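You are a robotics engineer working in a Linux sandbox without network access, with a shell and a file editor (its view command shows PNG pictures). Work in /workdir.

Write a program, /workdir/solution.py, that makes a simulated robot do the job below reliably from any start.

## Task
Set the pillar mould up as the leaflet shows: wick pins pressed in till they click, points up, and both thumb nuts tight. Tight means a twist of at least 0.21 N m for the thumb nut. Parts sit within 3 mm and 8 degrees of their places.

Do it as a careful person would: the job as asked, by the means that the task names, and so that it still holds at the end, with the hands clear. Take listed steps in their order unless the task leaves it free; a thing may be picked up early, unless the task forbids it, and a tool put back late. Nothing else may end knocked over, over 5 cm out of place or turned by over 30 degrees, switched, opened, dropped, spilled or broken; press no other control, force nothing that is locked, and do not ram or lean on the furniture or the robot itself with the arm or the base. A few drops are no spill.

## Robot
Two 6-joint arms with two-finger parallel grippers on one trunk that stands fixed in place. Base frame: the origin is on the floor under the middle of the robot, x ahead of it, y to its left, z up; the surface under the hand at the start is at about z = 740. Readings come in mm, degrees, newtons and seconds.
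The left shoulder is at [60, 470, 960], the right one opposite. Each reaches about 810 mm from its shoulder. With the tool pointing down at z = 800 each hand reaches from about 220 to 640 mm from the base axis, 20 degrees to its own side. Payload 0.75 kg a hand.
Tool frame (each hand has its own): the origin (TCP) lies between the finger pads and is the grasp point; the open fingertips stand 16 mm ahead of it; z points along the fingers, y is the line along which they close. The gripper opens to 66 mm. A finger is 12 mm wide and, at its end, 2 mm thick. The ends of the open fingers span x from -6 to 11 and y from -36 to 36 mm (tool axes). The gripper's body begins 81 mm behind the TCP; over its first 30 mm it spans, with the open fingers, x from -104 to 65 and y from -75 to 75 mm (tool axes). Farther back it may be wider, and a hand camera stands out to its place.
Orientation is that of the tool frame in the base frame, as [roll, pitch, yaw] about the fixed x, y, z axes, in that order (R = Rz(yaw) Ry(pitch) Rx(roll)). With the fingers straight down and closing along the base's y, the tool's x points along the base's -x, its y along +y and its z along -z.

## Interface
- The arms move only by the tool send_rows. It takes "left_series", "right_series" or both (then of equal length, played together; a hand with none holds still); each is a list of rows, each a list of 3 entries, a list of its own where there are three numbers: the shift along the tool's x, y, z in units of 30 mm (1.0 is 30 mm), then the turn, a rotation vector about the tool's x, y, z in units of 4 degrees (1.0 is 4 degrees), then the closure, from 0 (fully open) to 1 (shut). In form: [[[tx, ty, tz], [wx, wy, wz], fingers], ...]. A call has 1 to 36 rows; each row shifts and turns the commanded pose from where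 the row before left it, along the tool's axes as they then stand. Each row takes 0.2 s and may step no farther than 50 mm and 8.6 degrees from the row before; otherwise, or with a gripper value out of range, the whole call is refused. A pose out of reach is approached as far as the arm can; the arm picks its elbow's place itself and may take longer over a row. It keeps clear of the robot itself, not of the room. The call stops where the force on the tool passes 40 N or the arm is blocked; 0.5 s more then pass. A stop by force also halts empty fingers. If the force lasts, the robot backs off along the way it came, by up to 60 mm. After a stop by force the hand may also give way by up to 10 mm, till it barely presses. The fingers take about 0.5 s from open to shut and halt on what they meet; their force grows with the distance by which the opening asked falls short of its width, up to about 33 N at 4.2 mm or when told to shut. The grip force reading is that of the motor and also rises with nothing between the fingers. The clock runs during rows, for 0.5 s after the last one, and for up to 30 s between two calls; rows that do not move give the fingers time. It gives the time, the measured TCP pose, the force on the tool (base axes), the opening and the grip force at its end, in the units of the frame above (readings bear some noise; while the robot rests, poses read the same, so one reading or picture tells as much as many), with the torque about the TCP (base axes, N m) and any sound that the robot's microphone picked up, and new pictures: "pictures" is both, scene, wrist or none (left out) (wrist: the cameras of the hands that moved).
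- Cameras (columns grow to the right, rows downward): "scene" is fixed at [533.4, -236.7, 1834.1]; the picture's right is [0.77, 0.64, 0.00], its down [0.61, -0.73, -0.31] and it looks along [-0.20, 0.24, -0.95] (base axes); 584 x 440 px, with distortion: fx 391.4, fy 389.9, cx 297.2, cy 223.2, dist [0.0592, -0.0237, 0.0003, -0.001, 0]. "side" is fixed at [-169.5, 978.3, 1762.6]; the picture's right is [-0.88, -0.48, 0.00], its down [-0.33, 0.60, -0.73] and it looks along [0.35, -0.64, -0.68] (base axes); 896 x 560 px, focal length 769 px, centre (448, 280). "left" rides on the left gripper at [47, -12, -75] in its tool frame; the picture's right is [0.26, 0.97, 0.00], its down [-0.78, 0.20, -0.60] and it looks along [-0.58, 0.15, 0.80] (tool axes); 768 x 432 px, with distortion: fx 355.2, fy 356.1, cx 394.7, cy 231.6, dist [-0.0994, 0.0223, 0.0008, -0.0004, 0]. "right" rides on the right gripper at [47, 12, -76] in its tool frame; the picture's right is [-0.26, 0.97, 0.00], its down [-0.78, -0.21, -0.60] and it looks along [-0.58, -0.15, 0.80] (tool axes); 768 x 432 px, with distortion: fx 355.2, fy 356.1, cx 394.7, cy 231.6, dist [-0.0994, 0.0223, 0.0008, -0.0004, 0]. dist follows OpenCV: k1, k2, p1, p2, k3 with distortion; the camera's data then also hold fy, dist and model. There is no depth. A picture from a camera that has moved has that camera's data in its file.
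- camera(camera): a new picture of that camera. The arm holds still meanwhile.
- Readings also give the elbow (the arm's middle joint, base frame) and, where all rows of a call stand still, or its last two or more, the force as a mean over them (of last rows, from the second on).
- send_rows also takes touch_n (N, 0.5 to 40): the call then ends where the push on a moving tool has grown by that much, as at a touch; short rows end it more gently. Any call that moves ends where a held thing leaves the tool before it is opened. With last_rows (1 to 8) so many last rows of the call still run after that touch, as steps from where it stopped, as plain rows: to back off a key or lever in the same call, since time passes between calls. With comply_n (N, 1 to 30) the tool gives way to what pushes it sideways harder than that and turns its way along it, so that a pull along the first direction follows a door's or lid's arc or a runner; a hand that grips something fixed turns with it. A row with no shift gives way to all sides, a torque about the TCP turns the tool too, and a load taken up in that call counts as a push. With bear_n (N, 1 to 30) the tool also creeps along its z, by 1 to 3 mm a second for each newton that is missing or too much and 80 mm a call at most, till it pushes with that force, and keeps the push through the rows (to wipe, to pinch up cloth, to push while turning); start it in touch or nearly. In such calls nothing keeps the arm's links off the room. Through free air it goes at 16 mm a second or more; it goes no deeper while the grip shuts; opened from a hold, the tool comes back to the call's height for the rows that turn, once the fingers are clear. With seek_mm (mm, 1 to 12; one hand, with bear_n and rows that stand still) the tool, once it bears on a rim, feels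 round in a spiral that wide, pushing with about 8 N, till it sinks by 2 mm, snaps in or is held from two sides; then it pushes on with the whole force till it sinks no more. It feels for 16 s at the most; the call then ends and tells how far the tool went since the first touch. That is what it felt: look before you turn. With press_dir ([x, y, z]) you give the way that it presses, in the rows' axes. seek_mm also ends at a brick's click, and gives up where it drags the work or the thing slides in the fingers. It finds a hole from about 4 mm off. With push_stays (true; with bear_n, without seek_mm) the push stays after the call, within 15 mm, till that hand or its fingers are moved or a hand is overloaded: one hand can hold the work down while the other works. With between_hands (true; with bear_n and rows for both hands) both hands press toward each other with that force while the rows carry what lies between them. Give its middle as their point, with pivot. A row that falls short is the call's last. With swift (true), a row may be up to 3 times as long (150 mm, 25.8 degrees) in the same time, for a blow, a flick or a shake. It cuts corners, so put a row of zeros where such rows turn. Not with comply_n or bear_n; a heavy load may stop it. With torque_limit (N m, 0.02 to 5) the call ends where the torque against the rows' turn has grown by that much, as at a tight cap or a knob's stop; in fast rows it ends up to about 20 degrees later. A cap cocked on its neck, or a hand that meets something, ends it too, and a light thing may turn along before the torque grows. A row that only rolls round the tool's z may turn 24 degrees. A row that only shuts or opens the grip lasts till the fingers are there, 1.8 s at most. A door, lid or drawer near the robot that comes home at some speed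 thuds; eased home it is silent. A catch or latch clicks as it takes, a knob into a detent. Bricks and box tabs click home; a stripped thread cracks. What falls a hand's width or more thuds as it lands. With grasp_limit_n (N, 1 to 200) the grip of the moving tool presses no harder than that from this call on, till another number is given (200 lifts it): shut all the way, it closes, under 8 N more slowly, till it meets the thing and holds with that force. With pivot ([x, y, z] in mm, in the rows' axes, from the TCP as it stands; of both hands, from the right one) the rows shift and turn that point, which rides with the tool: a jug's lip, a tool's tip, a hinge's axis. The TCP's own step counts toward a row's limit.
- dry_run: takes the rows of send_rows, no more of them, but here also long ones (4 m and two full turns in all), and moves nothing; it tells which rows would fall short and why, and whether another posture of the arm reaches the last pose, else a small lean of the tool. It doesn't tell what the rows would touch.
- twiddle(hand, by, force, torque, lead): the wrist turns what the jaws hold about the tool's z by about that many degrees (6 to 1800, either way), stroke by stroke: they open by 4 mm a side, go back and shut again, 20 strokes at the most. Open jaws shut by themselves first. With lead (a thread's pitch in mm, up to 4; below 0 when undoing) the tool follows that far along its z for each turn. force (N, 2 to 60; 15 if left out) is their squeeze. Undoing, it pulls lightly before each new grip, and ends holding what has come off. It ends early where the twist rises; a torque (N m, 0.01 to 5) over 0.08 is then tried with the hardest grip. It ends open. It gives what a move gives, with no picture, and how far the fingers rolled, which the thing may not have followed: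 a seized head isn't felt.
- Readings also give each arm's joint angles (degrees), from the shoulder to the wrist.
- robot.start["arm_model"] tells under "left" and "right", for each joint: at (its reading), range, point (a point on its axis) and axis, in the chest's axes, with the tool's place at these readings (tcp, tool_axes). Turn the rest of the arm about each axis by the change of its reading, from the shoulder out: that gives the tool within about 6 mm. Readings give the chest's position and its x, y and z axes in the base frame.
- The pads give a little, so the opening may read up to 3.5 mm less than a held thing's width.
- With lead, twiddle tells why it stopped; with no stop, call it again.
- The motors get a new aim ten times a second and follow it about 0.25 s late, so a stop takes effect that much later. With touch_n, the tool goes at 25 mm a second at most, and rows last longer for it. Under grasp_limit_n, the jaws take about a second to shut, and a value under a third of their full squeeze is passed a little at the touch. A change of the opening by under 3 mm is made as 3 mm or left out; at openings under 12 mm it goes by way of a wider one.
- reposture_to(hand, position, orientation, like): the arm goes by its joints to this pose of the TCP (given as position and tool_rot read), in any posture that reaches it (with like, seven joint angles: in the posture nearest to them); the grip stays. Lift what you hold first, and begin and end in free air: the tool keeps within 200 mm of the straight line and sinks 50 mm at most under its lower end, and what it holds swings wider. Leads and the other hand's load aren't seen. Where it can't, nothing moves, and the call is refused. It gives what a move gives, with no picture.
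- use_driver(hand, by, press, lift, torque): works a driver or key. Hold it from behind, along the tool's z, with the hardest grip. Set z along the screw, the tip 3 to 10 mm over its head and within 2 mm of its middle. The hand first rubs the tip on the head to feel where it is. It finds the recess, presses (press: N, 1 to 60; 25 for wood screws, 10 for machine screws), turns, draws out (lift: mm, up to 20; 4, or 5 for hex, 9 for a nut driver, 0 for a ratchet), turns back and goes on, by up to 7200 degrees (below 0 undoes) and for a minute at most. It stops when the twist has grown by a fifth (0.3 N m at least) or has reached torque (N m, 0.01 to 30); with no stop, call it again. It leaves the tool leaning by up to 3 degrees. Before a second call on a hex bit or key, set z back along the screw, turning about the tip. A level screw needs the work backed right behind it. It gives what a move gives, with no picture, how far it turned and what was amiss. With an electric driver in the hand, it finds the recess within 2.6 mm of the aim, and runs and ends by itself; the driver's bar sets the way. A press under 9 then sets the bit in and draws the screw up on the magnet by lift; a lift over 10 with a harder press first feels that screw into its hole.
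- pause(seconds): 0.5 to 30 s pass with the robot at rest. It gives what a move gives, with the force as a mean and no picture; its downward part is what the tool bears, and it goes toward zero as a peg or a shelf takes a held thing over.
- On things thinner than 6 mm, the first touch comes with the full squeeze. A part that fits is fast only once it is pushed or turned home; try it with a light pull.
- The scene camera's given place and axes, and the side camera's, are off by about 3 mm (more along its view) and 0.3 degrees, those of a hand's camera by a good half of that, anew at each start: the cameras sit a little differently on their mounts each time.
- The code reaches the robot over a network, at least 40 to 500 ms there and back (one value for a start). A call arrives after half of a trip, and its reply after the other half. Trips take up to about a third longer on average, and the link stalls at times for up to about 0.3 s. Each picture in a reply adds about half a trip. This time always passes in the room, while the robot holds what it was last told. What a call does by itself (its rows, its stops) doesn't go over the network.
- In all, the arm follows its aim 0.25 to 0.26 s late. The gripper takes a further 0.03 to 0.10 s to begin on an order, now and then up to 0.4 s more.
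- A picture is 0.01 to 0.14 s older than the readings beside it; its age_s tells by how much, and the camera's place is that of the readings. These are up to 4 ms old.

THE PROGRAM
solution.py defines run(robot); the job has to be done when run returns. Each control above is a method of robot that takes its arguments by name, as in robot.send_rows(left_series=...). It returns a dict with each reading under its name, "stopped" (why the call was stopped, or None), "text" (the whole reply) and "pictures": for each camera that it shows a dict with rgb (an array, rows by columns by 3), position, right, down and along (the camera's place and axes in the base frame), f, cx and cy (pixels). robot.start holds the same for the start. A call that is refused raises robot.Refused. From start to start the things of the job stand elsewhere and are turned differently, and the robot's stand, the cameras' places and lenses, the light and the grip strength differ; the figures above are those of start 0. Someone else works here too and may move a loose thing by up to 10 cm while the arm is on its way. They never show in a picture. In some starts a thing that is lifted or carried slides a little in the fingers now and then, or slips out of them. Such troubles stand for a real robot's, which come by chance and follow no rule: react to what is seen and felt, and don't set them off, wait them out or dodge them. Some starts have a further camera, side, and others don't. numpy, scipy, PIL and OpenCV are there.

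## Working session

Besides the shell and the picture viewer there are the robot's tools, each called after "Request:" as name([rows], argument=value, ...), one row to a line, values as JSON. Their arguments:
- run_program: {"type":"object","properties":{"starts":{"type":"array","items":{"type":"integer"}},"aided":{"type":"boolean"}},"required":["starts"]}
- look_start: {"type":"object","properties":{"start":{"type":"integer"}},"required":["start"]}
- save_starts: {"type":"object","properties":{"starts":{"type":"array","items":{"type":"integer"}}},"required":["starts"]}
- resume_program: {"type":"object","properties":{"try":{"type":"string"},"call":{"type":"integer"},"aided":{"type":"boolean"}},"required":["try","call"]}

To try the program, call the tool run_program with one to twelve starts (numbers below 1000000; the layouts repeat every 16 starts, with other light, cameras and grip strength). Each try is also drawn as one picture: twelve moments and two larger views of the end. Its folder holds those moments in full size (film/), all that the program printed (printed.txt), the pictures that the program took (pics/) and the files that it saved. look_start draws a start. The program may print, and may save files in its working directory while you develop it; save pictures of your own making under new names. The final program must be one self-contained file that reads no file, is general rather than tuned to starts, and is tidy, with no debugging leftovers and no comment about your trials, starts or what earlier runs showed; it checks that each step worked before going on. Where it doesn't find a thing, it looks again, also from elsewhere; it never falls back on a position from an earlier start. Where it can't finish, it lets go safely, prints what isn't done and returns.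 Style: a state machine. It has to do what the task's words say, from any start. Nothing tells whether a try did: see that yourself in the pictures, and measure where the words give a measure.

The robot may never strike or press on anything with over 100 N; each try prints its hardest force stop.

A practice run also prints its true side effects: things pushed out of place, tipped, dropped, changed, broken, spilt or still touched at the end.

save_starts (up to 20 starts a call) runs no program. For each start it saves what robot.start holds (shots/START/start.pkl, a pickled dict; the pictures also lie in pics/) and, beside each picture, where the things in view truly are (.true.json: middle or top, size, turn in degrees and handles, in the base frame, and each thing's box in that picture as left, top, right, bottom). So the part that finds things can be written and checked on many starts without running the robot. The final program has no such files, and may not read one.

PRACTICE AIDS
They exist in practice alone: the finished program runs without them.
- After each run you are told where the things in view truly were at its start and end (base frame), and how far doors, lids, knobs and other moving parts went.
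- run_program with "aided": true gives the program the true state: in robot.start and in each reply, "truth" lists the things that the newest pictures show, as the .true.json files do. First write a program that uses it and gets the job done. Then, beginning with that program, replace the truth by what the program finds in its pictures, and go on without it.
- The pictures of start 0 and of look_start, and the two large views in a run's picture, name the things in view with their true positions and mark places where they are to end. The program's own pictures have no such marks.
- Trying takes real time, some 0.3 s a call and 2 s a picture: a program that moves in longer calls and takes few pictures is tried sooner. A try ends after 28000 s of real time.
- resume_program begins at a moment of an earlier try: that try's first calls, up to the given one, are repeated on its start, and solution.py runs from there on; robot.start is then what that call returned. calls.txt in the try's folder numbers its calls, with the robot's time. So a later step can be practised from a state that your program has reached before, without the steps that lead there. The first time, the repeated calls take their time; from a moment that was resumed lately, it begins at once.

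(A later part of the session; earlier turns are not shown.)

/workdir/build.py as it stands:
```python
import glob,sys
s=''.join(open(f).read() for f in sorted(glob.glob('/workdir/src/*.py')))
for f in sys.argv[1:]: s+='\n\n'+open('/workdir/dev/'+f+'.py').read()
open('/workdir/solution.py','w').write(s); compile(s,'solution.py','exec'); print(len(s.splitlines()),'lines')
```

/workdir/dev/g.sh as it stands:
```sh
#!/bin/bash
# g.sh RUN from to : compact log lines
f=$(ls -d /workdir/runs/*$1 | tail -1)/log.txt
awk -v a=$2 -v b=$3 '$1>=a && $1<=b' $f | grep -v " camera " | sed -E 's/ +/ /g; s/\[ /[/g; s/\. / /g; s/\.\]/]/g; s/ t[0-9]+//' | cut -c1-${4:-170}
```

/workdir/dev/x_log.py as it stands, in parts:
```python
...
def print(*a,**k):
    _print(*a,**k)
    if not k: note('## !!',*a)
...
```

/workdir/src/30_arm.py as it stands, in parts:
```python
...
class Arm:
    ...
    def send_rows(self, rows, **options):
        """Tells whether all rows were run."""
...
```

Request:
run_program(starts=[0,2,3,5,7,8,9,10,11,14], aided=true)

```text
start 0: the program crashed; ended at 663 s after 331 calls; force stops 0; side effects: mould hexagonal was dropped, not set down; mould square was dropped, not set down; mould bridge was dropped, not set down; picture: runs/032_start0/film.png
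truly, at the start (base frame, mm): mould base middle [379.0, 114.0, 809.0], turned 172.0 degrees; square mould tube middle [425.0, 449.0, 782.0], turned -119.0 degrees; round mould tube middle [298.0, 496.0, 782.0], turned -5.0 degrees; hexagonal mould tube middle [295.0, 298.0, 782.0], turned -42.0 degrees; bridge bar middle [421.0, -274.0, 771.0], turned -112.0 degrees; washer middle [372.0, -167.0, 764.0], turned -112.0 degrees; washer middle [352.0, -218.0, 764.0], turned -112.0 degrees; wick pin middle [509.0, 378.0, 803.0], turned -93.0 degrees; wick pin middle [506.0, 328.0, 803.0], turned -93.0 degrees; wick pin middle [504.0, 279.0, 803.0], turned -93.0 degrees; thumb nut middle [332.0, -268.0, 770.0], turned -112.0 degrees; thumb nut middle [312.0, -318.0, 770.0], turned -112.0 degrees; parts board middle [379.0, -258.0, 753.0], turned -112.0 degrees; leaflet middle [657.0, 67.0, 873.0], turned -91.0 degrees; pin block middle [508.0, 329.0, 757.0], turned -93.0 degrees
truly, at the end (base frame, mm): mould base middle [379.0, 114.0, 809.0], turned 172.0 degrees; square mould tube middle [412.0, 291.0, 761.0], turned 157.0 degrees; round mould tube middle [298.0, 496.0, 782.0], turned -5.0 degrees; hexagonal mould tube middle [288.0, 283.0, 782.0], turned -42.0 degrees; bridge bar middle [430.0, -249.0, 771.0], turned -113.0 degrees; washer middle [389.0, -126.0, 742.0], turned 79.0 degrees; washer middle [351.0, -217.0, 764.0], turned -112.0 degrees; wick pin middle [372.0, 196.0, 752.0], turned -57.0 degrees; wick pin middle [507.0, 329.0, 803.0], turned -97.0 degrees; wick pin middle [331.0, 165.0, 761.0], turned -165.0 degrees; thumb nut middle [332.0, -268.0, 770.0], turned -112.0 degrees; thumb nut middle [312.0, -318.0, 770.0], turned -112.0 degrees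; parts board middle [379.0, -258.0, 753.0], turned -112.0 degrees; pin block middle [507.0, 329.0, 757.0], turned -93.0 degrees
Traceback (most recent call last):
  File "solution.py", line 1914, in run
    H.pick(mv)
    ~~~~~~^^^^
  File "solution.py", line 1360, in pick
    self.travel(arm, raised(levelled(thing.place) @ move.take, LOOK_HEIGHT))
    ~~~~~~~~~~~^^^^^^^^^^^^^^^^^^^^^^^^^^^^^^^^^^^^^^^^^^^^^^^^^^^^^^^^^^^^^
  File "solution.py", line 1247, in travel
    self.room.travel(arm, goal)
    ~~~~~~~~~~~~~~~~^^^^^^^^^^^
  File "solution.py", line 831, in travel
    arm.follow(list(leg))
    ~~~~~~~~~~^^^^^^^^^^^
  File "solution.py", line 1884, in follow
    a=(s.joints.copy(),s.aim.copy(),s.sag.copy(),s.play.copy()); _fol(s,path,learn); _FOL.append((_N[0],s.side,sys._getframe(1).f_code.co_name,learn,*a,np.array(path[-4:]),s.aim.copy(),s.joints.copy()))
                                                                 ~~~~^^^^^^^^^^^^^^
  File "solution.py", line 624, in follow
    self.send(aims + aims[-1:])
    ~~~~~~~~~^^^^^^^^^^^^^^^^^^
  File "solution.py", line 605, in send
    raise Trouble("the %s arm was stopped" % self.side)
<run_path>.Trouble: the right arm was stopped

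During handling of the above exception, another exception occurred:

Traceback (most recent call last):
  File "solution.py", line 1935, in run
    for arm in H.arms: H.back_off(arm)
                       ~~~~~~~~~~^^^^^
  File "solution.py", line 1337, in back_off
    arm.press(arm.tool, 0)
    ~~~~~~~~~^^^^^^^^^^^^^
  File "solution.py", line 703, in press
    self.send([(self.aim + aim) / 2, aim, aim])
    ~~~~~~~~~^^^^^^^^^^^^^^^^^^^^^^^^^^^^^^^^^^
  File "solution.py", line 605, in send
    raise Trouble("the %s arm was stopped" % self.side)
<run_path>.Trouble: the right arm was stopped

start 2: the program crashed; ended at 400 s after 178 calls; force stops 0; side effects: none; picture: runs/032_start2/film.png
truly, at the start (base frame, mm): mould base middle [396.0, 19.0, 809.0], turned -79.0 degrees; square mould tube middle [350.0, 318.0, 782.0], turned 143.0 degrees; round mould tube middle [474.0, 443.0, 782.0], turned 93.0 degrees; hexagonal mould tube middle [514.0, 101.0, 782.0], turned 15.0 degrees; bridge bar middle [493.0, -321.0, 771.0], turned -96.0 degrees; washer middle [417.0, -231.0, 764.0], turned -96.0 degrees; washer middle [411.0, -285.0, 764.0], turned -96.0 degrees; wick pin middle [490.0, 342.0, 803.0], turned -77.0 degrees; wick pin middle [502.0, 294.0, 803.0], turned -77.0 degrees; wick pin middle [513.0, 245.0, 803.0], turned -77.0 degrees; thumb nut middle [405.0, -339.0, 770.0], turned -96.0 degrees; thumb nut middle [399.0, -392.0, 770.0], turned -96.0 degrees; pin block middle [503.0, 295.0, 757.0], turned -77.0 degrees; parts board middle [448.0, -316.0, 753.0], turned -96.0 degrees
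truly, at the end (base frame, mm): mould base middle [396.0, 19.0, 809.0], turned -79.0 degrees; square mould tube middle [350.0, 318.0, 782.0], turned 143.0 degrees; round mould tube middle [494.0, 322.0, 816.0], turned 111.0 degrees; hexagonal mould tube middle [514.0, 101.0, 782.0], turned 15.0 degrees; bridge bar middle [493.0, -321.0, 771.0], turned -96.0 degrees; washer middle [417.0, -231.0, 764.0], turned -96.0 degrees; washer middle [411.0, -285.0, 764.0], turned -96.0 degrees; wick pin middle [493.0, 341.0, 803.0], turned -85.0 degrees; wick pin middle [502.0, 292.0, 803.0], turned -69.0 degrees; wick pin middle [338.0, 10.0, 756.0], turned -59.0 degrees; thumb nut middle [405.0, -339.0, 770.0], turned -96.0 degrees; thumb nut middle [399.0, -392.0, 770.0], turned -96.0 degrees; pin block middle [500.0, 293.0, 757.0], turned -78.0 degrees; parts board middle [448.0, -316.0, 753.0], turned -96.0 degrees
Traceback (most recent call last):
  File "solution.py", line 1914, in run
    H.pick(mv)
    ~~~~~~^^^^
  File "solution.py", line 1360, in pick
    self.travel(arm, raised(levelled(thing.place) @ move.take, LOOK_HEIGHT))
    ~~~~~~~~~~~^^^^^^^^^^^^^^^^^^^^^^^^^^^^^^^^^^^^^^^^^^^^^^^^^^^^^^^^^^^^^
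  File "solution.py", line 1247, in travel
    self.room.travel(arm, goal)
    ~~~~~~~~~~~~~~~~^^^^^^^^^^^
  File "solution.py", line 831, in travel
    arm.follow(list(leg))
    ~~~~~~~~~~^^^^^^^^^^^
  File "solution.py", line 1884, in follow
    a=(s.joints.copy(),s.aim.copy(),s.sag.copy(),s.play.copy()); _fol(s,path,learn); _FOL.append((_N[0],s.side,sys._getframe(1).f_code.co_name,learn,*a,np.array(path[-4:]),s.aim.copy(),s.joints.copy()))
                                                                 ~~~~^^^^^^^^^^^^^^
  File "solution.py", line 624, in follow
    self.send(aims + aims[-1:])
    ~~~~~~~~~^^^^^^^^^^^^^^^^^^
  File "solution.py", line 605, in send
    raise Trouble("the %s arm was stopped" % self.side)
<run_path>.Trouble: the left arm was stopped

During handling of the above exception, another exception occurred:

Traceback (most recent call last):
  File "solution.py", line 1935, in run
    for arm in H.arms: H.back_off(arm)
                       ~~~~~~~~~~^^^^^
  File "solution.py", line 1337, in back_off
    arm.press(arm.tool, 0)
    ~~~~~~~~~^^^^^^^^^^^^^
  File "solution.py", line 703, in press
    self.send([(self.aim + aim) / 2, aim, aim])
    ~~~~~~~~~^^^^^^^^^^^^^^^^^^^^^^^^^^^^^^^^^^
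  File "solution.py", line 605, in send
    raise Trouble("the %s arm was stopped" % self.side)
<run_path>.Trouble: the left arm was stopped

start 3: the program ran to its end; ended at 669 s after 364 calls; force stops 0; side effects: mould bridge was dropped, not set down; mould round was dropped, not set down; mould nut was dropped, not set down; mould square was dropped, not set down; mould nut was dropped, not set down; picture: runs/032_start3/film.png
truly, at the start (base frame, mm): mould base middle [503.0, 67.0, 809.0], turned 24.0 degrees; square mould tube middle [401.0, 316.0, 782.0], turned -86.0 degrees; round mould tube middle [394.0, 245.0, 782.0], turned 160.0 degrees; hexagonal mould tube middle [621.0, 403.0, 782.0], turned 159.0 degrees; bridge bar middle [469.0, -293.0, 771.0], turned -109.0 degrees; washer middle [414.0, -189.0, 764.0], turned -109.0 degrees; washer middle [397.0, -241.0, 764.0], turned -109.0 degrees; wick pin middle [508.0, 403.0, 803.0], turned -78.0 degrees; wick pin middle [519.0, 355.0, 803.0], turned -78.0 degrees; wick pin middle [529.0, 306.0, 803.0], turned -78.0 degrees; thumb nut middle [380.0, -292.0, 770.0], turned -109.0 degrees; thumb nut middle [362.0, -343.0, 770.0], turned -109.0 degrees; pin block middle [520.0, 356.0, 757.0], turned -78.0 degrees; parts board middle [426.0, -279.0, 753.0], turned -109.0 degrees
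truly, at the end (base frame, mm): mould base middle [503.0, 67.0, 809.0], turned 24.0 degrees; square mould tube middle [398.0, 190.0, 782.0], turned -86.0 degrees; round mould tube middle [343.0, 293.0, 782.0], turned 161.0 degrees; hexagonal mould tube middle [621.0, 403.0, 782.0], turned 159.0 degrees; bridge bar middle [489.0, -241.0, 768.0], turned -109.0 degrees; washer middle [431.0, -170.0, 754.0], turned -110.0 degrees; washer middle [428.0, -239.0, 754.0], turned -59.0 degrees; wick pin middle [507.0, 401.0, 803.0], turned -79.0 degrees; wick pin middle [465.0, 278.0, 742.0], turned -33.0 degrees; wick pin middle [425.0, 117.0, 742.0], turned 138.0 degrees; thumb nut middle [414.0, -227.0, 762.0], turned -118.0 degrees; thumb nut middle [442.0, -218.0, 760.0], turned -137.0 degrees; parts board middle [426.0, -279.0, 753.0], turned -109.0 degrees; pin block middle [518.0, 354.0, 757.0], turned -79.0 degrees

start 5: the program ran to its end; ended at 726 s after 383 calls; force stops 0; side effects: mould nut was dropped, not set down; mould nut was dropped, not set down; mould bridge was dropped, not set down; picture: runs/032_start5/film.png
truly, at the start (base frame, mm): mould base middle [504.0, -36.0, 809.0], turned -178.0 degrees; square mould tube middle [687.0, 214.0, 782.0], turned 17.0 degrees; round mould tube middle [382.0, 150.0, 782.0], turned -36.0 degrees; hexagonal mould tube middle [458.0, 430.0, 782.0], turned 111.0 degrees; bridge bar middle [528.0, -245.0, 771.0], turned -71.0 degrees; washer middle [421.0, -197.0, 764.0], turned -71.0 degrees; washer middle [439.0, -248.0, 764.0], turned -71.0 degrees; wick pin middle [536.0, 317.0, 803.0], turned -85.0 degrees; wick pin middle [540.0, 268.0, 803.0], turned -85.0 degrees; wick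 pin middle [545.0, 218.0, 803.0], turned -85.0 degrees; thumb nut middle [457.0, -299.0, 770.0], turned -71.0 degrees; thumb nut middle [475.0, -350.0, 770.0], turned -71.0 degrees; pin block middle [542.0, 268.0, 757.0], turned -85.0 degrees; parts board middle [486.0, -260.0, 753.0], turned -71.0 degrees
truly, at the end (base frame, mm): mould base middle [504.0, -36.0, 809.0], turned -178.0 degrees; square mould tube middle [689.0, 214.0, 782.0], turned 17.0 degrees; round mould tube middle [383.0, 145.0, 782.0], turned -36.0 degrees; hexagonal mould tube middle [458.0, 430.0, 782.0], turned 111.0 degrees; bridge bar middle [525.0, -249.0, 771.0], turned -71.0 degrees; washer middle [421.0, -196.0, 764.0], turned -71.0 degrees; washer middle [420.0, -127.0, 742.0], turned -67.0 degrees; wick pin middle [540.0, 151.0, 760.0], turned 152.0 degrees; wick pin middle [461.0, 181.0, 742.0], turned -151.0 degrees; wick pin middle [492.0, 230.0, 761.0], turned -95.0 degrees; thumb nut middle [493.0, -253.0, 760.0], turned -71.0 degrees; thumb nut middle [500.0, -310.0, 760.0], turned -71.0 degrees

start 7: the program crashed; ended at 356 s after 190 calls; force stops 0; side effects: none; picture: runs/032_start7/film.png
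truly, at the start (base frame, mm): mould base middle [363.0, -176.0, 809.0], turned -12.0 degrees; square mould tube middle [275.0, -4.0, 782.0], turned 62.0 degrees; round mould tube middle [248.0, 365.0, 782.0], turned -74.0 degrees; hexagonal mould tube middle [467.0, -5.0, 782.0], turned -89.0 degrees; bridge bar middle [396.0, -424.0, 771.0], turned -75.0 degrees; washer middle [293.0, -367.0, 764.0], turned -75.0 degrees; washer middle [307.0, -420.0, 764.0], turned -75.0 degrees; wick pin middle [392.0, 224.0, 803.0], turned -109.0 degrees; wick pin middle [375.0, 177.0, 803.0], turned -109.0 degrees; wick pin middle [359.0, 130.0, 803.0], turned -109.0 degrees; thumb nut middle [320.0, -472.0, 770.0], turned -75.0 degrees; thumb nut middle [334.0, -524.0, 770.0], turned -75.0 degrees; pin block middle [377.0, 177.0, 757.0], turned -109.0 degrees; parts board middle [352.0, -436.0, 753.0], turned -75.0 degrees; leaflet middle [702.0, -116.0, 873.0], turned -105.0 degrees
truly, at the end (base frame, mm): mould base middle [363.0, -176.0, 809.0], turned -12.0 degrees; square mould tube middle [275.0, -4.0, 782.0], turned 62.0 degrees; round mould tube middle [247.0, 375.0, 782.0], turned -69.0 degrees; hexagonal mould tube middle [467.0, -5.0, 782.0], turned -89.0 degrees; bridge bar middle [396.0, -424.0, 771.0], turned -75.0 degrees; washer middle [293.0, -367.0, 764.0], turned -75.0 degrees; washer middle [307.0, -420.0, 764.0], turned -75.0 degrees; wick pin middle [395.0, 224.0, 803.0], turned -102.0 degrees; wick pin middle [377.0, 180.0, 803.0], turned -109.0 degrees; wick pin middle [426.0, 122.0, 759.0], turned -88.0 degrees; thumb nut middle [320.0, -472.0, 770.0], turned -75.0 degrees; thumb nut middle [334.0, -524.0, 770.0], turned -75.0 degrees; parts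 board middle [352.0, -436.0, 753.0], turned -75.0 degrees
Traceback (most recent call last):
  File "solution.py", line 1925, in run
    H.travel(arm,goal); views.append(pack(arm.look())); T+=_STATE['truth']
    ~~~~~~~~^^^^^^^^^^
  File "solution.py", line 1247, in travel
    self.room.travel(arm, goal)
    ~~~~~~~~~~~~~~~~^^^^^^^^^^^
  File "solution.py", line 831, in travel
    arm.follow(list(leg))
    ~~~~~~~~~~^^^^^^^^^^^
  File "solution.py", line 1884, in follow
    a=(s.joints.copy(),s.aim.copy(),s.sag.copy(),s.play.copy()); _fol(s,path,learn); _FOL.append((_N[0],s.side,sys._getframe(1).f_code.co_name,learn,*a,np.array(path[-4:]),s.aim.copy(),s.joints.copy()))
                                                                 ~~~~^^^^^^^^^^^^^^
  File "solution.py", line 624, in follow
    self.send(aims + aims[-1:])
    ~~~~~~~~~^^^^^^^^^^^^^^^^^^
  File "solution.py", line 605, in send
    raise Trouble("the %s arm was stopped" % self.side)
<run_path>.Trouble: the left arm was stopped

During handling of the above exception, another exception occurred:

Traceback (most recent call last):
  File "solution.py", line 1935, in run
    for arm in H.arms: H.back_off(arm)
                       ~~~~~~~~~~^^^^^
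  File "solution.py", line 1337, in back_off
    arm.press(arm.tool, 0)
    ~~~~~~~~~^^^^^^^^^^^^^
  File "solution.py", line 703, in press
    self.send([(self.aim + aim) / 2, aim, aim])
    ~~~~~~~~~^^^^^^^^^^^^^^^^^^^^^^^^^^^^^^^^^^
  File "solution.py", line 605, in send
    raise Trouble("the %s arm was stopped" % self.side)
<run_path>.Trouble: the left arm was stopped

start 8: the program ran to its end; ended at 374 s after 215 calls; force stops 0; side effects: none; picture: runs/032_start8/film.png
truly, at the start (base frame, mm): mould base middle [532.0, 41.0, 809.0], turned -55.0 degrees; square mould tube middle [361.0, 484.0, 782.0], turned 159.0 degrees; round mould tube middle [408.0, 392.0, 782.0], turned -71.0 degrees; hexagonal mould tube middle [417.0, 274.0, 782.0], turned 11.0 degrees; bridge bar middle [504.0, -257.0, 771.0], turned -98.0 degrees; washer middle [431.0, -166.0, 764.0], turned -98.0 degrees; washer middle [423.0, -219.0, 764.0], turned -98.0 degrees; wick pin middle [571.0, 342.0, 803.0], turned -95.0 degrees; wick pin middle [566.0, 292.0, 803.0], turned -95.0 degrees; wick pin middle [561.0, 242.0, 803.0], turned -95.0 degrees; thumb nut middle [416.0, -273.0, 770.0], turned -98.0 degrees; thumb nut middle [409.0, -326.0, 770.0], turned -98.0 degrees; pin block middle [567.0, 293.0, 757.0], turned -96.0 degrees; parts board middle [459.0, -251.0, 753.0], turned -98.0 degrees
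truly, at the end (base frame, mm): mould base middle [532.0, 41.0, 809.0], turned -55.0 degrees; square mould tube middle [507.0, 305.0, 761.0], turned 178.0 degrees; round mould tube middle [410.0, 392.0, 782.0], turned -71.0 degrees; hexagonal mould tube middle [417.0, 274.0, 782.0], turned 11.0 degrees; bridge bar middle [504.0, -257.0, 771.0], turned -98.0 degrees; washer middle [431.0, -166.0, 764.0], turned -98.0 degrees; washer middle [423.0, -219.0, 764.0], turned -98.0 degrees; wick pin middle [566.0, 341.0, 803.0], turned -96.0 degrees; wick pin middle [562.0, 292.0, 803.0], turned -95.0 degrees; wick pin middle [561.0, 243.0, 803.0], turned -88.0 degrees; thumb nut middle [416.0, -273.0, 770.0], turned -98.0 degrees; thumb nut middle [409.0, -326.0, 770.0], turned -98.0 degrees; parts board middle [459.0, -251.0, 753.0], turned -98.0 degrees

start 9: the program crashed; ended at 649 s after 285 calls; force stops 2, the hardest at 40 N; side effects: mould washer is still touched; mould round was dropped, not set down; mould hexagonal was dropped, not set down; mould bridge was dropped, not set down; picture: runs/032_start9/film.png
truly, at the start (base frame, mm): mould base middle [300.0, 229.0, 809.0], turned -92.0 degrees; square mould tube middle [505.0, 158.0, 782.0], turned 72.0 degrees; round mould tube middle [540.0, 518.0, 782.0], turned -49.0 degrees; hexagonal mould tube middle [322.0, 13.0, 782.0], turned -37.0 degrees; bridge bar middle [415.0, -283.0, 771.0], turned -113.0 degrees; washer middle [368.0, -176.0, 764.0], turned -113.0 degrees; washer middle [347.0, -226.0, 764.0], turned -113.0 degrees; wick pin middle [397.0, 274.0, 803.0], turned -82.0 degrees; wick pin middle [404.0, 224.0, 803.0], turned -82.0 degrees; wick pin middle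 [411.0, 175.0, 803.0], turned -82.0 degrees; thumb nut middle [326.0, -275.0, 770.0], turned -113.0 degrees; thumb nut middle [305.0, -325.0, 770.0], turned -113.0 degrees; pin block middle [406.0, 225.0, 757.0], turned -82.0 degrees; parts board middle [374.0, -266.0, 753.0], turned -113.0 degrees
truly, at the end (base frame, mm): mould base middle [300.0, 229.0, 809.0], turned -92.0 degrees; square mould tube middle [505.0, 158.0, 782.0], turned 72.0 degrees; round mould tube middle [521.0, 414.0, 765.0], turned -48.0 degrees; hexagonal mould tube middle [281.0, 9.0, 763.0], turned -18.0 degrees; bridge bar middle [430.0, -240.0, 771.0], turned -115.0 degrees; washer middle [369.0, -176.0, 764.0], turned -102.0 degrees; washer middle [347.0, -225.0, 764.0], turned -113.0 degrees; wick pin middle [351.0, 211.0, 768.0], turned -29.0 degrees; wick pin middle [479.0, 242.0, 742.0], turned -40.0 degrees; wick pin middle [337.0, 254.0, 762.0], turned -114.0 degrees; thumb nut middle [326.0, -275.0, 770.0], turned -113.0 degrees; thumb nut middle [306.0, -325.0, 770.0], turned -113.0 degrees; parts board middle [374.0, -265.0, 753.0], turned -113.0 degrees; pin block middle [406.0, 224.0, 757.0], turned -83.0 degrees; leaflet middle [733.0, 78.0, 873.0], turned -85.0 degrees
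Traceback (most recent call last):
  File "solution.py", line 1914, in run
    H.pick(mv)
    ~~~~~~^^^^
  File "solution.py", line 1360, in pick
    self.travel(arm, raised(levelled(thing.place) @ move.take, LOOK_HEIGHT))
    ~~~~~~~~~~~^^^^^^^^^^^^^^^^^^^^^^^^^^^^^^^^^^^^^^^^^^^^^^^^^^^^^^^^^^^^^
  File "solution.py", line 1247, in travel
    self.room.travel(arm, goal)
    ~~~~~~~~~~~~~~~~^^^^^^^^^^^
  File "solution.py", line 831, in travel
    arm.follow(list(leg))
    ~~~~~~~~~~^^^^^^^^^^^
  File "solution.py", line 1884, in follow
    a=(s.joints.copy(),s.aim.copy(),s.sag.copy(),s.play.copy()); _fol(s,path,learn); _FOL.append((_N[0],s.side,sys._getframe(1).f_code.co_name,learn,*a,np.array(path[-4:]),s.aim.copy(),s.joints.copy()))
                                                                 ~~~~^^^^^^^^^^^^^^
  File "solution.py", line 624, in follow
    self.send(aims + aims[-1:])
    ~~~~~~~~~^^^^^^^^^^^^^^^^^^
  File "solution.py", line 605, in send
    raise Trouble("the %s arm was stopped" % self.side)
<run_path>.Trouble: the right arm was stopped

During handling of the above exception, another exception occurred:

Traceback (most recent call last):
  File "solution.py", line 1935, in run
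    for arm in H.arms: H.back_off(arm)
                       ~~~~~~~~~~^^^^^
  File "solution.py", line 1337, in back_off
    arm.press(arm.tool, 0)
    ~~~~~~~~~^^^^^^^^^^^^^
  File "solution.py", line 703, in press
    self.send([(self.aim + aim) / 2, aim, aim])
    ~~~~~~~~~^^^^^^^^^^^^^^^^^^^^^^^^^^^^^^^^^^
  File "solution.py", line 605, in send
    raise Trouble("the %s arm was stopped" % self.side)
<run_path>.Trouble: the right arm was stopped

start 10: the program crashed; ended at 271 s after 139 calls; force stops 0; side effects: mould pin block tipped; picture: runs/032_start10/film.png
truly, at the start (base frame, mm): mould base middle [510.0, 24.0, 809.0], turned -111.0 degrees; square mould tube middle [621.0, 367.0, 782.0], turned 70.0 degrees; round mould tube middle [342.0, 195.0, 782.0], turned -104.0 degrees; hexagonal mould tube middle [371.0, -118.0, 782.0], turned 14.0 degrees; bridge bar middle [520.0, -312.0, 771.0], turned -87.0 degrees; washer middle [431.0, -235.0, 764.0], turned -87.0 degrees; washer middle [433.0, -289.0, 764.0], turned -87.0 degrees; wick pin middle [491.0, 371.0, 803.0], turned -124.0 degrees; wick pin middle [463.0, 329.0, 803.0], turned -124.0 degrees; wick pin middle [435.0, 288.0, 803.0], turned -124.0 degrees; thumb nut middle [436.0, -343.0, 770.0], turned -87.0 degrees; thumb nut middle [438.0, -397.0, 770.0], turned -87.0 degrees; parts board middle [475.0, -314.0, 753.0], turned -87.0 degrees; pin block middle [465.0, 329.0, 757.0], turned -124.0 degrees
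truly, at the end (base frame, mm): mould base middle [510.0, 24.0, 809.0], turned -111.0 degrees; square mould tube middle [621.0, 367.0, 782.0], turned 70.0 degrees; round mould tube middle [342.0, 195.0, 782.0], turned -104.0 degrees; hexagonal mould tube middle [371.0, -118.0, 782.0], turned 14.0 degrees; bridge bar middle [520.0, -312.0, 771.0], turned -87.0 degrees; washer middle [431.0, -235.0, 764.0], turned -87.0 degrees; washer middle [433.0, -289.0, 764.0], turned -87.0 degrees; wick pin middle [368.0, 370.0, 760.0], turned -106.0 degrees; wick pin middle [354.0, 321.0, 761.0], turned -108.0 degrees; wick pin middle [386.0, 220.0, 742.0], turned -93.0 degrees; thumb nut middle [436.0, -343.0, 770.0], turned -87.0 degrees; thumb nut middle [438.0, -397.0, 770.0], turned -87.0 degrees; pin block middle [399.0, 304.0, 765.0], turned -111.0 degrees; parts board middle [475.0, -314.0, 753.0], turned -87.0 degrees

    arm.settle(above, across=1.5, along=3)
    ~~~~~~~~~~^^^^^^^^^^^^^^^^^^^^^^^^^^^^
  File "solution.py", line 660, in settle
    self.nudge(goal, point, (across / 2, across / 2, along / 2, 0.5, 0.5, 0.4))
    ~~~~~~~~~~^^^^^^^^^^^^^^^^^^^^^^^^^^^^^^^^^^^^^^^^^^^^^^^^^^^^^^^^^^^^^^^^^
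  File "solution.py", line 645, in nudge
    self.follow([self.joints + min(options[1:], key=lambda option: option[0])[1]])
    ~~~~~~~~~~~^^^^^^^^^^^^^^^^^^^^^^^^^^^^^^^^^^^^^^^^^^^^^^^^^^^^^^^^^^^^^^^^^^^
  File "solution.py", line 1884, in follow
    a=(s.joints.copy(),s.aim.copy(),s.sag.copy(),s.play.copy()); _fol(s,path,learn); _FOL.append((_N[0],s.side,sys._getframe(1).f_code.co_name,learn,*a,np.array(path[-4:]),s.aim.copy(),s.joints.copy()))
                                                                 ~~~~^^^^^^^^^^^^^^
  File "solution.py", line 624, in follow
    self.send(aims + aims[-1:])
    ~~~~~~~~~^^^^^^^^^^^^^^^^^^
  File "solution.py", line 605, in send
    raise Trouble("the %s arm was stopped" % self.side)
<run_path>.Trouble: the left arm was stopped

During handling of the above exception, another exception occurred:

Traceback (most recent call last):
  File "solution.py", line 1935, in run
    for arm in H.arms: H.back_off(arm)
                       ~~~~~~~~~~^^^^^
  File "solution.py", line 1341, in back_off
    arm.glide(raised(arm.tool, max(rises, default=0)), 6)
    ~~~~~~~~~^^^^^^^^^^^^^^^^^^^^^^^^^^^^^^^^^^^^^^^^^^^^
  File "solution.py", line 652, in glide
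    self.follow([self.solve(start @ from_twist(twist * (k + 1) / count)) for k in range(count)], learn)
    ~~~~~~~~~~~^^^^^^^^^^^^^^^^^^^^^^^^^^^^^^^^^^^^^^^^^^^^^^^^^^^^^^^^^^^^^^^^^^^^^^^^^^^^^^^^^^^^^^^^
  File "solution.py", line 1884, in follow
    a=(s.joints.copy(),s.aim.copy(),s.sag.copy(),s.play.copy()); _fol(s,path,learn); _FOL.append((_N[0],s.side,sys._getframe(1).f_code.co_name,learn,*a,np.array(path[-4:]),s.aim.copy(),s.joints.copy()))
                                                                 ~~~~^^^^^^^^^^^^^^
  File "solution.py", line 624, in follow
    self.send(aims + aims[-1:])
    ~~~~~~~~~^^^^^^^^^^^^^^^^^^
  File "solution.py", line 605, in send
    raise Trouble("the %s arm was stopped" % self.side)
<run_path>.Trouble: the left arm was stopped

start 11: the program ran to its end; ended at 695 s after 394 calls; force stops 0; side effects: mould bridge was dropped, not set down; mould nut was dropped, not set down; mould round was dropped, not set down; mould hexagonal was dropped, not set down; mould nut was dropped, not set down; picture: runs/032_start11/film.png
truly, at the start (base frame, mm): mould base middle [401.0, -17.0, 809.0], turned -127.0 degrees; square mould tube middle [355.0, 177.0, 782.0], turned -87.0 degrees; round mould tube middle [392.0, 380.0, 782.0], turned 70.0 degrees; hexagonal mould tube middle [523.0, 413.0, 782.0], turned -117.0 degrees; bridge bar middle [450.0, -363.0, 771.0], turned -78.0 degrees; washer middle [350.0, -301.0, 764.0], turned -78.0 degrees; washer middle [361.0, -354.0, 764.0], turned -78.0 degrees; wick pin middle [610.0, 284.0, 803.0], turned -102.0 degrees; wick pin middle [600.0, 235.0, 803.0], turned -102.0 degrees; wick pin middle [589.0, 186.0, 803.0], turned -102.0 degrees; thumb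 nut middle [372.0, -407.0, 770.0], turned -78.0 degrees; thumb nut middle [383.0, -460.0, 770.0], turned -78.0 degrees; leaflet middle [660.0, -171.0, 873.0], turned -85.0 degrees; parts board middle [406.0, -372.0, 753.0], turned -78.0 degrees
truly, at the end (base frame, mm): mould base middle [401.0, -17.0, 809.0], turned -127.0 degrees; square mould tube middle [355.0, 177.0, 782.0], turned -86.0 degrees; round mould tube middle [405.0, 182.0, 782.0], turned 77.0 degrees; hexagonal mould tube middle [512.0, 305.0, 782.0], turned -116.0 degrees; bridge bar middle [476.0, -251.0, 745.0], turned -78.0 degrees; washer middle [432.0, -291.0, 754.0], turned -94.0 degrees; washer middle [359.0, -234.0, 742.0], turned -79.0 degrees; wick pin middle [541.0, 141.0, 742.0], turned -14.0 degrees; wick pin middle [600.0, 236.0, 803.0], turned -147.0 degrees; wick pin middle [515.0, 209.0, 742.0], turned -104.0 degrees; thumb nut middle [420.0, -342.0, 760.0], turned -58.0 degrees; thumb nut middle [413.0, -399.0, 760.0], turned -80.0 degrees; parts board middle [406.0, -372.0, 753.0], turned -78.0 degrees

start 14: the program crashed; ended at 356 s after 192 calls; force stops 0; side effects: none; picture: runs/032_start14/film.png
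truly, at the start (base frame, mm): mould base middle [314.0, -169.0, 809.0], turned 97.0 degrees; square mould tube middle [434.0, 11.0, 782.0], turned -178.0 degrees; round mould tube middle [563.0, 76.0, 782.0], turned -54.0 degrees; hexagonal mould tube middle [288.0, 329.0, 782.0], turned -97.0 degrees; bridge bar middle [552.0, -330.0, 771.0], turned -99.0 degrees; washer middle [481.0, -236.0, 764.0], turned -99.0 degrees; washer middle [473.0, -290.0, 764.0], turned -99.0 degrees; wick pin middle [537.0, 304.0, 803.0], turned -86.0 degrees; wick pin middle [540.0, 254.0, 803.0], turned -86.0 degrees; wick pin middle [543.0, 204.0, 803.0], turned -86.0 degrees; thumb nut middle [464.0, -343.0, 770.0], turned -99.0 degrees; thumb nut middle [456.0, -396.0, 770.0], turned -99.0 degrees; pin block middle [541.0, 255.0, 757.0], turned -86.0 degrees; parts board middle [508.0, -323.0, 753.0], turned -99.0 degrees; leaflet middle [746.0, -153.0, 873.0], turned -94.0 degrees
truly, at the end (base frame, mm): mould base middle [314.0, -169.0, 809.0], turned 97.0 degrees; square mould tube middle [434.0, 11.0, 782.0], turned -178.0 degrees; round mould tube middle [563.0, 76.0, 782.0], turned -54.0 degrees; hexagonal mould tube middle [327.0, 275.0, 763.0], turned -156.0 degrees; bridge bar middle [552.0, -330.0, 771.0], turned -99.0 degrees; washer middle [481.0, -236.0, 764.0], turned -99.0 degrees; washer middle [473.0, -290.0, 764.0], turned -99.0 degrees; wick pin middle [449.0, 207.0, 742.0], turned 53.0 degrees; wick pin middle [471.0, 247.0, 760.0], turned -85.0 degrees; wick pin middle [545.0, 204.0, 803.0], turned -89.0 degrees; thumb nut middle [464.0, -343.0, 770.0], turned -99.0 degrees; thumb nut middle [456.0, -396.0, 770.0], turned -99.0 degrees; parts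 board middle [508.0, -323.0, 753.0], turned -99.0 degrees
Traceback (most recent call last):
  File "solution.py", line 1925, in run
    H.travel(arm,goal); views.append(pack(arm.look())); T+=_STATE['truth']
    ~~~~~~~~^^^^^^^^^^
  File "solution.py", line 1247, in travel
    self.room.travel(arm, goal)
    ~~~~~~~~~~~~~~~~^^^^^^^^^^^
  File "solution.py", line 831, in travel
    arm.follow(list(leg))
    ~~~~~~~~~~^^^^^^^^^^^
  File "solution.py", line 1884, in follow
    a=(s.joints.copy(),s.aim.copy(),s.sag.copy(),s.play.copy()); _fol(s,path,learn); _FOL.append((_N[0],s.side,sys._getframe(1).f_code.co_name,learn,*a,np.array(path[-4:]),s.aim.copy(),s.joints.copy()))
                                                                 ~~~~^^^^^^^^^^^^^^
  File "solution.py", line 624, in follow
    self.send(aims + aims[-1:])
    ~~~~~~~~~^^^^^^^^^^^^^^^^^^
  File "solution.py", line 605, in send
    raise Trouble("the %s arm was stopped" % self.side)
<run_path>.Trouble: the left arm was stopped

During handling of the above exception, another exception occurred:

Traceback (most recent call last):
  File "solution.py", line 1935, in run
    for arm in H.arms: H.back_off(arm)
                       ~~~~~~~~~~^^^^^
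  File "solution.py", line 1341, in back_off
    arm.glide(raised(arm.tool, max(rises, default=0)), 6)
    ~~~~~~~~~^^^^^^^^^^^^^^^^^^^^^^^^^^^^^^^^^^^^^^^^^^^^
  File "solution.py", line 652, in glide
    self.follow([self.solve(start @ from_twist(twist * (k + 1) / count)) for k in range(count)], learn)
    ~~~~~~~~~~~^^^^^^^^^^^^^^^^^^^^^^^^^^^^^^^^^^^^^^^^^^^^^^^^^^^^^^^^^^^^^^^^^^^^^^^^^^^^^^^^^^^^^^^^
  File "solution.py", line 1884, in follow
    a=(s.joints.copy(),s.aim.copy(),s.sag.copy(),s.play.copy()); _fol(s,path,learn); _FOL.append((_N[0],s.side,sys._getframe(1).f_code.co_name,learn,*a,np.array(path[-4:]),s.aim.copy(),s.joints.copy()))
                                                                 ~~~~^^^^^^^^^^^^^^
  File "solution.py", line 624, in follow
    self.send(aims + aims[-1:])
    ~~~~~~~~~^^^^^^^^^^^^^^^^^^
  File "solution.py", line 605, in send
    raise Trouble("the %s arm was stopped" % self.side)
<run_path>.Trouble: the left arm was stopped
```

```bash
cd /workdir && for s in 0 2 7 8 9 10 14; do echo "== $s"; grep -E "stopped|reach|!!" runs/032_start$s/log.txt | grep -v "left the tool" | sed -E 's/ +/ /g' | cut -c1-330 | head -4; done; ls runs/032*/drop_* | wc -l
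```

```text
== 0
330 _send_rows<travel<travel r t662 [ 92.5 -382.6 946.2] F [2. 6. 4.] T -0.01 w 66.0 0 right hand out of reach, approached as far as the arm can: row 21 (row 21: the arm would meet the robot's body; short by 13.0 mm and 1.0 degrees)
330 ## !! the right arm was stopped
331 _send_rows<press<back_off r t663 [ 92. -382.9 945.7] F [3. 6. 5.] T 0.06 w 66.0 0 right hand out of reach, approached as far as the arm can: row 1 (row 1: the arm would meet the robot's body; short by 46.0 mm and 5.0 degrees)
== 2
134 ## !! the wick pin is not where it was
177 _send_rows<travel<travel l t399 [115.4 346.4 879.2] F [0. 3. 8.] T 0.1 w 65.9 0 left hand out of reach, approached as far as the arm can: row 4 (row 4: the arm would meet the robot's body; short by 30.0 mm and 1.0 degrees)
177 ## !! the left arm was stopped
178 _send_rows<press<back_off l t400 [115.2 346.9 878.7] F [1. 4. 9.] T 0.09 w 65.9 0 left hand out of reach, approached as far as the arm can: row 1 (row 1: the arm would meet the robot's body; short by 38.0 mm and 3.0 degrees)
== 7
189 _send_rows<travel<travel l t354 [ 27.8 574.4 944.6] F [7. 7. 0.] T -0.07 w 66.0 0 left hand out of reach, approached as far as the arm can: row 4 (row 4: the arm would meet the robot's body; short by 10.0 mm and 1.0 degrees)
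189 ## !! the left arm was stopped
190 _send_rows<press<back_off l t356 [ 61.7 549.8 944.9] F [ 4. 6. -4.] T -0.17 w 66.0 0 left hand out of reach, approached as far as the arm can: row 2 (row 2: the arm would meet the robot's body; short by 43.0 mm and 4.0 degrees)
== 8
202 _send_rows<travel<travel l t360 [133.2 365.7 928.8] F [ 3. -11. 4.] T -0.06 w 66.0 0 left hand out of reach, approached as far as the arm can: row 10 (row 10: the arm would meet the robot's body; short by 11.0 mm and 1.0 degrees)
202 ## !! the left arm was stopped
207 _send_rows<travel<park l t366 [-150.4 349.1 1008.3] F [ 3. -1. -2.] T 0.07 w 66.0 0 left hand out of reach, approached as far as the arm can: row 1 (row 1: joint 1, 6 at its end (1 is at the shoulder); short by 37.0 mm and 5.0 degrees)
207 ## !! the left arm was stopped
== 9
284 _send_rows<travel<travel r t648 [ 390.5 -216.5 780.3] F [12. 7. -5.] T -0.05 w 65.6 0 stopped in row 10 (right hand): the force on the tool passed its limit at 40 N (the readings are from after the stop); the commanded pose is now the measured one
284 ## !! the right arm was stopped
285 _send_rows<press<back_off r t649 [ 390.1 -193.9 771.9] F [10. 12. -6.] T -0.02 w 66.0 0 stopped in row 3 (right hand): the force on the tool passed its limit at 40 N (the readings are from after the stop); the commanded pose is now the measured one
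== 10
123 ## !! the pin block is not where it was
136 _send_rows<nudge<settle l t264 [227.7 523.3 794.7] F [11. 3. -8.] T -0.03 w 66.0 0 left hand out of reach, approached as far as the arm can: row 1 (row 1: the arm would meet the robot's body; short by 15.0 mm and 1.0 degrees)
136 ## !! the left arm was stopped
139 _send_rows<glide<back_off l t271 [219.1 339.9 787.1] F [ 8. -7. -8.] T 0.03 w 66.0 0 left hand out of reach, approached as far as the arm can: row 2 (row 2: the arm would meet the robot's body; short by 15.0 mm and 1.0 degrees)
== 14
189 _send_rows<travel<travel l t348 [-39.5 710.6 933.5] F [ 4. -9. -1.] T 0.11 w 65.9 0 left hand out of reach, approached as far as the arm can: row 9 (row 9: joint 6 at its end (1 is at the shoulder); short by 8.0 mm and 2.0 degrees)
189 ## !! the left arm was stopped
192 _send_rows<glide<back_off l t356 [ 48.4 346.1 913. ] F [-0. -7. -0.] T 0.09 w 65.9 0 left hand out of reach, approached as far as the arm can: row 6 (row 6: the arm would meet the robot's body; short by 25.0 mm and 3.0 degrees)
59
```

```bash
cd /workdir && bash dev/g.sh 032_start0 318 331 130; echo; bash dev/g.sh 032_start14 178 190 130; echo; bash dev/g.sh 032_start10 112 124 130
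```

```text
318 _send_rows<travel<travel r [259.7 -146.6 886.6] F [2 4 6] T -0.15 w 66.0 0 
320 _send_rows<travel<travel r [448.4 -286.1 962.5] F [-16 -6 -4] T -0.08 w 66.0 0 
321 _send_rows<travel<travel r [387.7 -371.1 926.4] F [-4 0 4] T 0.12 w 66.0 0 
323 _send_rows<travel<travel r [320.5 -304.7 934.9] F [12 6 0] T 0.03 w 66.0 0 
324 _send_rows<travel<travel r [307 -240.5 931.9] F [8 10 -0] T -0.12 w 66.0 0 
326 _send_rows<travel<park r [402.7 -514.9 1106.8] F [-13 1 -10] T 0.02 w 66.0 0 
327 _send_rows<travel<park r [247.3 -586.9 1067.8] F [-7 6 -8] T 0.03 w 66.0 0 
328 ## drop washer [352 -213 785] [351 -211 908] ([351.0, -217.0, 764.0], -112.0, 0, [762.0, 766.0])
329 _send_rows<grip<pick r [247.5 -587.3 1068.2] F [-6 4 -7] T 0.06 w 66.0 0 
330 _send_rows<travel<travel r [92.5 -382.6 946.2] F [2 6 4] T -0.01 w 66.0 0 right hand out of reach, approached as far as the ar
330 ## !! the right arm was stopped
331 _send_rows<press<back_off r [92 -382.9 945.7] F [3 6 5] T 0.06 w 66.0 0 right hand out of reach, approached as far as the arm 

178 _send_rows<nudge<settle l [289.1 326.6 819.1] F [-1 2 3] T -0.1 w 65.9 0 
179 _send_rows<grip<pick l [289.2 326.1 819.6] F [-4 2 1] T -0.05 w 46.1 33 
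180 _send_rows<glide<pick l [291.5 322.4 845 ] F [-0 -0 -11] T 0.07 w 46.1 33 
181 _send_rows<travel<travel l [289.7 326.6 977.4] F [-0 -2 -7] T 0.06 w 0.0 26 
181 ## the hexagonal tube slipped out
182 _send_rows<grip l [289.9 327.8 979.4] F [3 -2 -5] T 0.01 w 65.9 0 
183 _send_rows<travel<travel l [371.9 607.8 976.4] F [-10 -6 -4] T 0.03 w 65.9 0 
184 _send_rows<travel<travel l [350.1 647.6 941.4] F [11 6 0] T 0.12 w 65.9 0 
186 _send_rows<travel<travel l [231.8 650.2 921.7] F [9 5 0] T 0.15 w 65.9 0 
187 _send_rows<travel<travel l [30.8 652.2 953.4] F [4 0 5] T 0.3 w 65.9 0 
189 _send_rows<travel<travel l [-39.5 710.6 933.5] F [4 -9 -1] T 0.11 w 65.9 0 left hand out of reach, approached as far as the ar
189 ## !! the left arm was stopped
190 _send_rows<press<back_off l [160.4 123.7 900.9] F [-4 9 2] T -0.27 w 65.9 0 

112 _send_rows<travel<travel l [304.9 234.6 872 ] F [2 -2 6] T 0.19 w 66.0 0 
114 _send_rows<travel<travel l [414.2 262.2 916 ] F [-13 7 -3] T -0.02 w 66.0 0 
115 _send_rows<travel<travel l [463.9 274.7 933.5] F [-16 6 -4] T 0.04 w 66.0 0 
117 _send_rows<travel<park l [385.6 511.3 1140.8] F [8 0 0] T 0.04 w 66.0 0 
118 _send_rows<travel<park l [235.6 556.5 1079.4] F [10 3 6] T 0.06 w 66.0 0 
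119 ## drop wick pin [459 327 787] [469 305 902] ([462.0, 331.0, 803.0], -132.0, 3, [748.0, 858.0])
120 _send_rows<grip<pick l [235.5 556.5 1079.2] F [9 2 5] T 0.03 w 66.0 0 
121 _send_rows<travel<travel l [229.8 231.9 900.3] F [0 -1 6] T -0.02 w 66.0 0 
122 _send_rows<travel<travel l [552 419.3 791.3] F [-7 1 4] T 0.08 w 66.0 0 
123 fit pin block 0.00 0 d [0 0 0 -0 -0 0]
123 fit pin block 0.00 0 d [0 -0 0 -0 -0 0]
123 fit pin block 0.00 0 d [0 0 -0 -0 -0 0]
123 ## !! the pin block is not where it was
124 _send_rows<press<back_off l [552 418.8 791.8] F [-6 2 -1] T -0.01 w 66.0 0 
```

```bash
cd /workdir && grep -h "## drop" runs/032*/log.txt | sed -E 's/ +/ /g; s/\. / /g; s/\.\]/]/g; s/\.0//g' | cut -d' ' -f4- | sort | awk '{print}' | sed -E 's/\[ /[/g' | cut -c1-110; cat > dev/x_reach.py <<'EOF'
def run(robot):
    def go(rows):
        r=robot.send_rows(right_series=rows); print(r['right_position'],r['stopped'],[l for l in r['text'].split('\n') if 'reach' in l or 'command' in l])
    Z=[[0,0,0],[0,0,0],0]
    go([Z]*2)
    go([[[-1,0,0],[0,0,0],0]]*12+[Z])
    go([Z]*2)
    go([[[1,0,0],[0,0,0],0]]*2+[Z])
    go([[[1,0,0],[0,0,0],0]]*14+[Z])
    go([Z]*2)
    go([[[-1,0,0],[0,0,0],0]]*2+[Z])
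EOF
python3 build.py x_reach
```

```text
bridge bar [419 -276 790] [410 -120 908] ([422, -239, 771], -114, 0, [766, 776])
bridge bar [421 -269 792] [433 -144 908] ([430, -249, 771], -113, 0, [766, 776])
bridge bar [448 -366 791] [441 -119 907] ([476, -251, 745], -78, 0, [740, 750])
bridge bar [463 -297 789] [490 -196 907] ([489, -241, 768], -109, 5, [752, 784])
bridge bar [530 -246 785] [528 -230 906] ([526, -249, 771], -71, 0, [766, 776])
hexagonal tube [292 301 764] [275 204 896] ([288, 283, 782], -42, 0, [740, 825])
hexagonal tube [315 8 758] [307 108 897] ([281, 9, 763], -18, 90, [728, 799])
hexagonal tube [521 414 755] [465 203 896] ([512, 305, 782], -116, 0, [740, 825])
round tube [384 152 758] [405 124 896] ([383, 145, 782], -36, 0, [740, 825])
round tube [386 240 764] [364 231 915] ([343, 293, 782], 161, 0, [740, 825])
round tube [392 382 757] [385 132 904] ([405, 182, 782], 77, 0, [740, 825])
round tube [469 443 762] [418 232 897] ([494, 322, 816], 111, 0, [774, 859])
round tube [537 514 757] [426 302 901] ([521, 414, 765], -48, 90, [740, 789])
square tube [363 480 762] [490 184 904] ([507, 305, 761], 178, 90, [740, 783])
square tube [398 311 761] [372 126 898] ([398, 190, 782], -86, 0, [740, 825])
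square tube [424 453 760] [429 196 904] ([412, 291, 761], 157, 90, [740, 783])
square tube [691 215 756] [694 214 827] ([689, 214, 782], 17, 0, [740, 825])
thumb nut [357 -345 788] [450 -193 935] ([442, -218, 760], -137, 0, [752, 768])
thumb nut [371 -409 784] [373 -262 922] ([421, -342, 760], -58, 180, [752, 768])
thumb nut [373 -295 788] [429 -208 931] ([417, -226, 762], -113, 26, [747, 778])
thumb nut [381 -461 782] [430 -305 933] ([413, -399, 760], -80, 0, [752, 768])
thumb nut [460 -299 783] [500 -244 920] ([493, -253, 760], -71, 0, [752, 768])
thumb nut [477 -350 782] [521 -278 923] ([500, -310, 760], -71, 0, [752, 768])
washer [351 -303 785] [354 -205 914] ([432, -291, 754], -93, 0, [752, 756])
washer [352 -213 785] [351 -211 908] ([351, -217, 764], -112, 0, [762, 766])
washer [364 -356 784] [340 -178 920] ([359, -234, 742], -79, 0, [740, 744])
washer [371 -169 783] [369 -155 903] ([368, -175, 764], -113, 0, [762, 766])
washer [372 -162 786] [346 -95 914] ([389, -126, 742], 79, 180, [740, 744])
washer [393 -243 782] [434 -194 911] ([428, -238, 754], -58, 180, [752, 756])
washer [410 -192 781] [440 -157 909] ([431, -170, 754], -110, 0, [752, 756])
washer [424 -196 781] [432 -192 899] ([421, -196, 764], -71, 0, [762, 766])
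washer [441 -248 782] [408 -96 919] ([420, -127, 742], -67, 0, [740, 744])
wick pin [373 130 785] [380 80 898] ([426, 123, 760], -88, 111, [739, 781])
wick pin [387 178 788] [398 135 899] ([377, 180, 803], -109, 4, [748, 858])
wick pin [398 268 786] [360 250 891] ([351, 211, 768], -29, 99, [756, 780])
wick pin [403 225 792] [404 151 900] ([395, 224, 803], -102, 4, [748, 858])
wick pin [404 218 785] [356 222 893] ([479, 242, 742], -40, 90, [739, 745])
wick pin [408 170 785] [347 254 907] ([337, 254, 762], -114, 79, [749, 775])
wick pin [433 288 786] [486 217 901] ([385, 238, 742], -80, 90, [739, 745])
wick pin [459 327 787] [469 305 902] ([462, 331, 803], -132, 3, [748, 858])
wick pin [494 295 786] [419 197 884] ([499, 295, 803], -71, 3, [748, 858])
wick pin [502 286 781] [367 158 899] ([331, 165, 761], -164, 69, [739, 783])
wick pin [505 335 783] [477 258 898] ([505, 327, 803], -97, 4, [748, 858])
wick pin [507 384 781] [392 203 881] ([372, 196, 752], -57, 80, [739, 764])
wick pin [509 248 782] [370 75 870] ([338, 10, 756], -59, 106, [738, 773])
wick pin [515 347 784] [522 265 900] ([465, 278, 742], -33, 90, [739, 745])
wick pin [526 299 780] [469 147 866] ([425, 117, 742], 138, 90, [739, 745])
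wick pin [535 304 778] [466 163 898] ([449, 207, 742], 53, 90, [739, 744])
wick pin [538 255 781] [502 173 897] ([473, 245, 760], -53, 110, [738, 781])
wick pin [540 321 781] [540 236 898] ([461, 181, 742], -151, 90, [739, 745])
wick pin [541 206 783] [545 203 827] ([545, 205, 803], -90, 0, [748, 858])
wick pin [545 270 780] [531 207 900] ([493, 230, 761], -91, 112, [738, 784])
wick pin [549 220 780] [553 220 875] ([526, 209, 776], -71, 90, [773, 778])
wick pin [557 235 778] [560 234 875] ([561, 242, 803], -91, 4, [748, 858])
wick pin [561 285 783] [565 283 832] ([563, 293, 803], -96, 2, [748, 858])
wick pin [565 334 784] [566 284 899] ([566, 342, 803], -96, 4, [748, 858])
wick pin [594 188 786] [529 119 896] ([516, 209, 742], -104, 90, [739, 745])
wick pin [602 237 776] [601 238 795] ([600, 235, 803], -147, 3, [748, 858])
wick pin [612 283 782] [500 125 938] ([541, 141, 742], -14, 90, [739, 744])
1829 lines
```

Request:
run_program(starts=[8], aided=true)

```text
start 8: the program ran to its end; ended at 11 s after 7 calls; force stops 0; side effects: none; picture: runs/033_start8/film.png
truly, at the start (base frame, mm): mould base middle [532.0, 41.0, 809.0], turned -55.0 degrees; square mould tube middle [361.0, 484.0, 782.0], turned 159.0 degrees; round mould tube middle [408.0, 392.0, 782.0], turned -71.0 degrees; hexagonal mould tube middle [417.0, 274.0, 782.0], turned 11.0 degrees; bridge bar middle [504.0, -257.0, 771.0], turned -98.0 degrees; washer middle [431.0, -166.0, 764.0], turned -98.0 degrees; washer middle [423.0, -219.0, 764.0], turned -98.0 degrees; wick pin middle [571.0, 342.0, 803.0], turned -95.0 degrees; wick pin middle [566.0, 292.0, 803.0], turned -95.0 degrees; wick pin middle [561.0, 242.0, 803.0], turned -95.0 degrees; thumb nut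 middle [416.0, -273.0, 770.0], turned -98.0 degrees; thumb nut middle [409.0, -326.0, 770.0], turned -98.0 degrees; pin block middle [567.0, 293.0, 757.0], turned -96.0 degrees; parts board middle [459.0, -251.0, 753.0], turned -98.0 degrees
truly, at the end (base frame, mm): mould base middle [532.0, 41.0, 809.0], turned -55.0 degrees; square mould tube middle [361.0, 484.0, 782.0], turned 159.0 degrees; round mould tube middle [408.0, 392.0, 782.0], turned -71.0 degrees; hexagonal mould tube middle [417.0, 274.0, 782.0], turned 11.0 degrees; bridge bar middle [504.0, -257.0, 771.0], turned -98.0 degrees; washer middle [431.0, -166.0, 764.0], turned -98.0 degrees; washer middle [423.0, -219.0, 764.0], turned -98.0 degrees; wick pin middle [571.0, 342.0, 803.0], turned -95.0 degrees; wick pin middle [566.0, 292.0, 803.0], turned -95.0 degrees; wick pin middle [561.0, 242.0, 803.0], turned -95.0 degrees; thumb nut middle [416.0, -273.0, 770.0], turned -98.0 degrees; thumb nut middle [409.0, -326.0, 770.0], turned -98.0 degrees; pin block middle [567.0, 293.0, 757.0], turned -96.0 degrees
[276.6, -87.4, 1085.9] None []
[395.8, -88.3, 1087.9] None ['right hand out of reach, approached as far as the arm can: row 5 (row 5: joint 5 at its end (1 is at the shoulder); short by 30.0 mm and 0.0 degrees)']
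[395.8, -88.2, 1087.9] None []
[340.2, -86.5, 1071.8] None []
[-82.4, -91.1, 1086.2] None []
[-82.4, -91.0, 1086.4] None []
[-25.4, -86.1, 1076.9] None []
```

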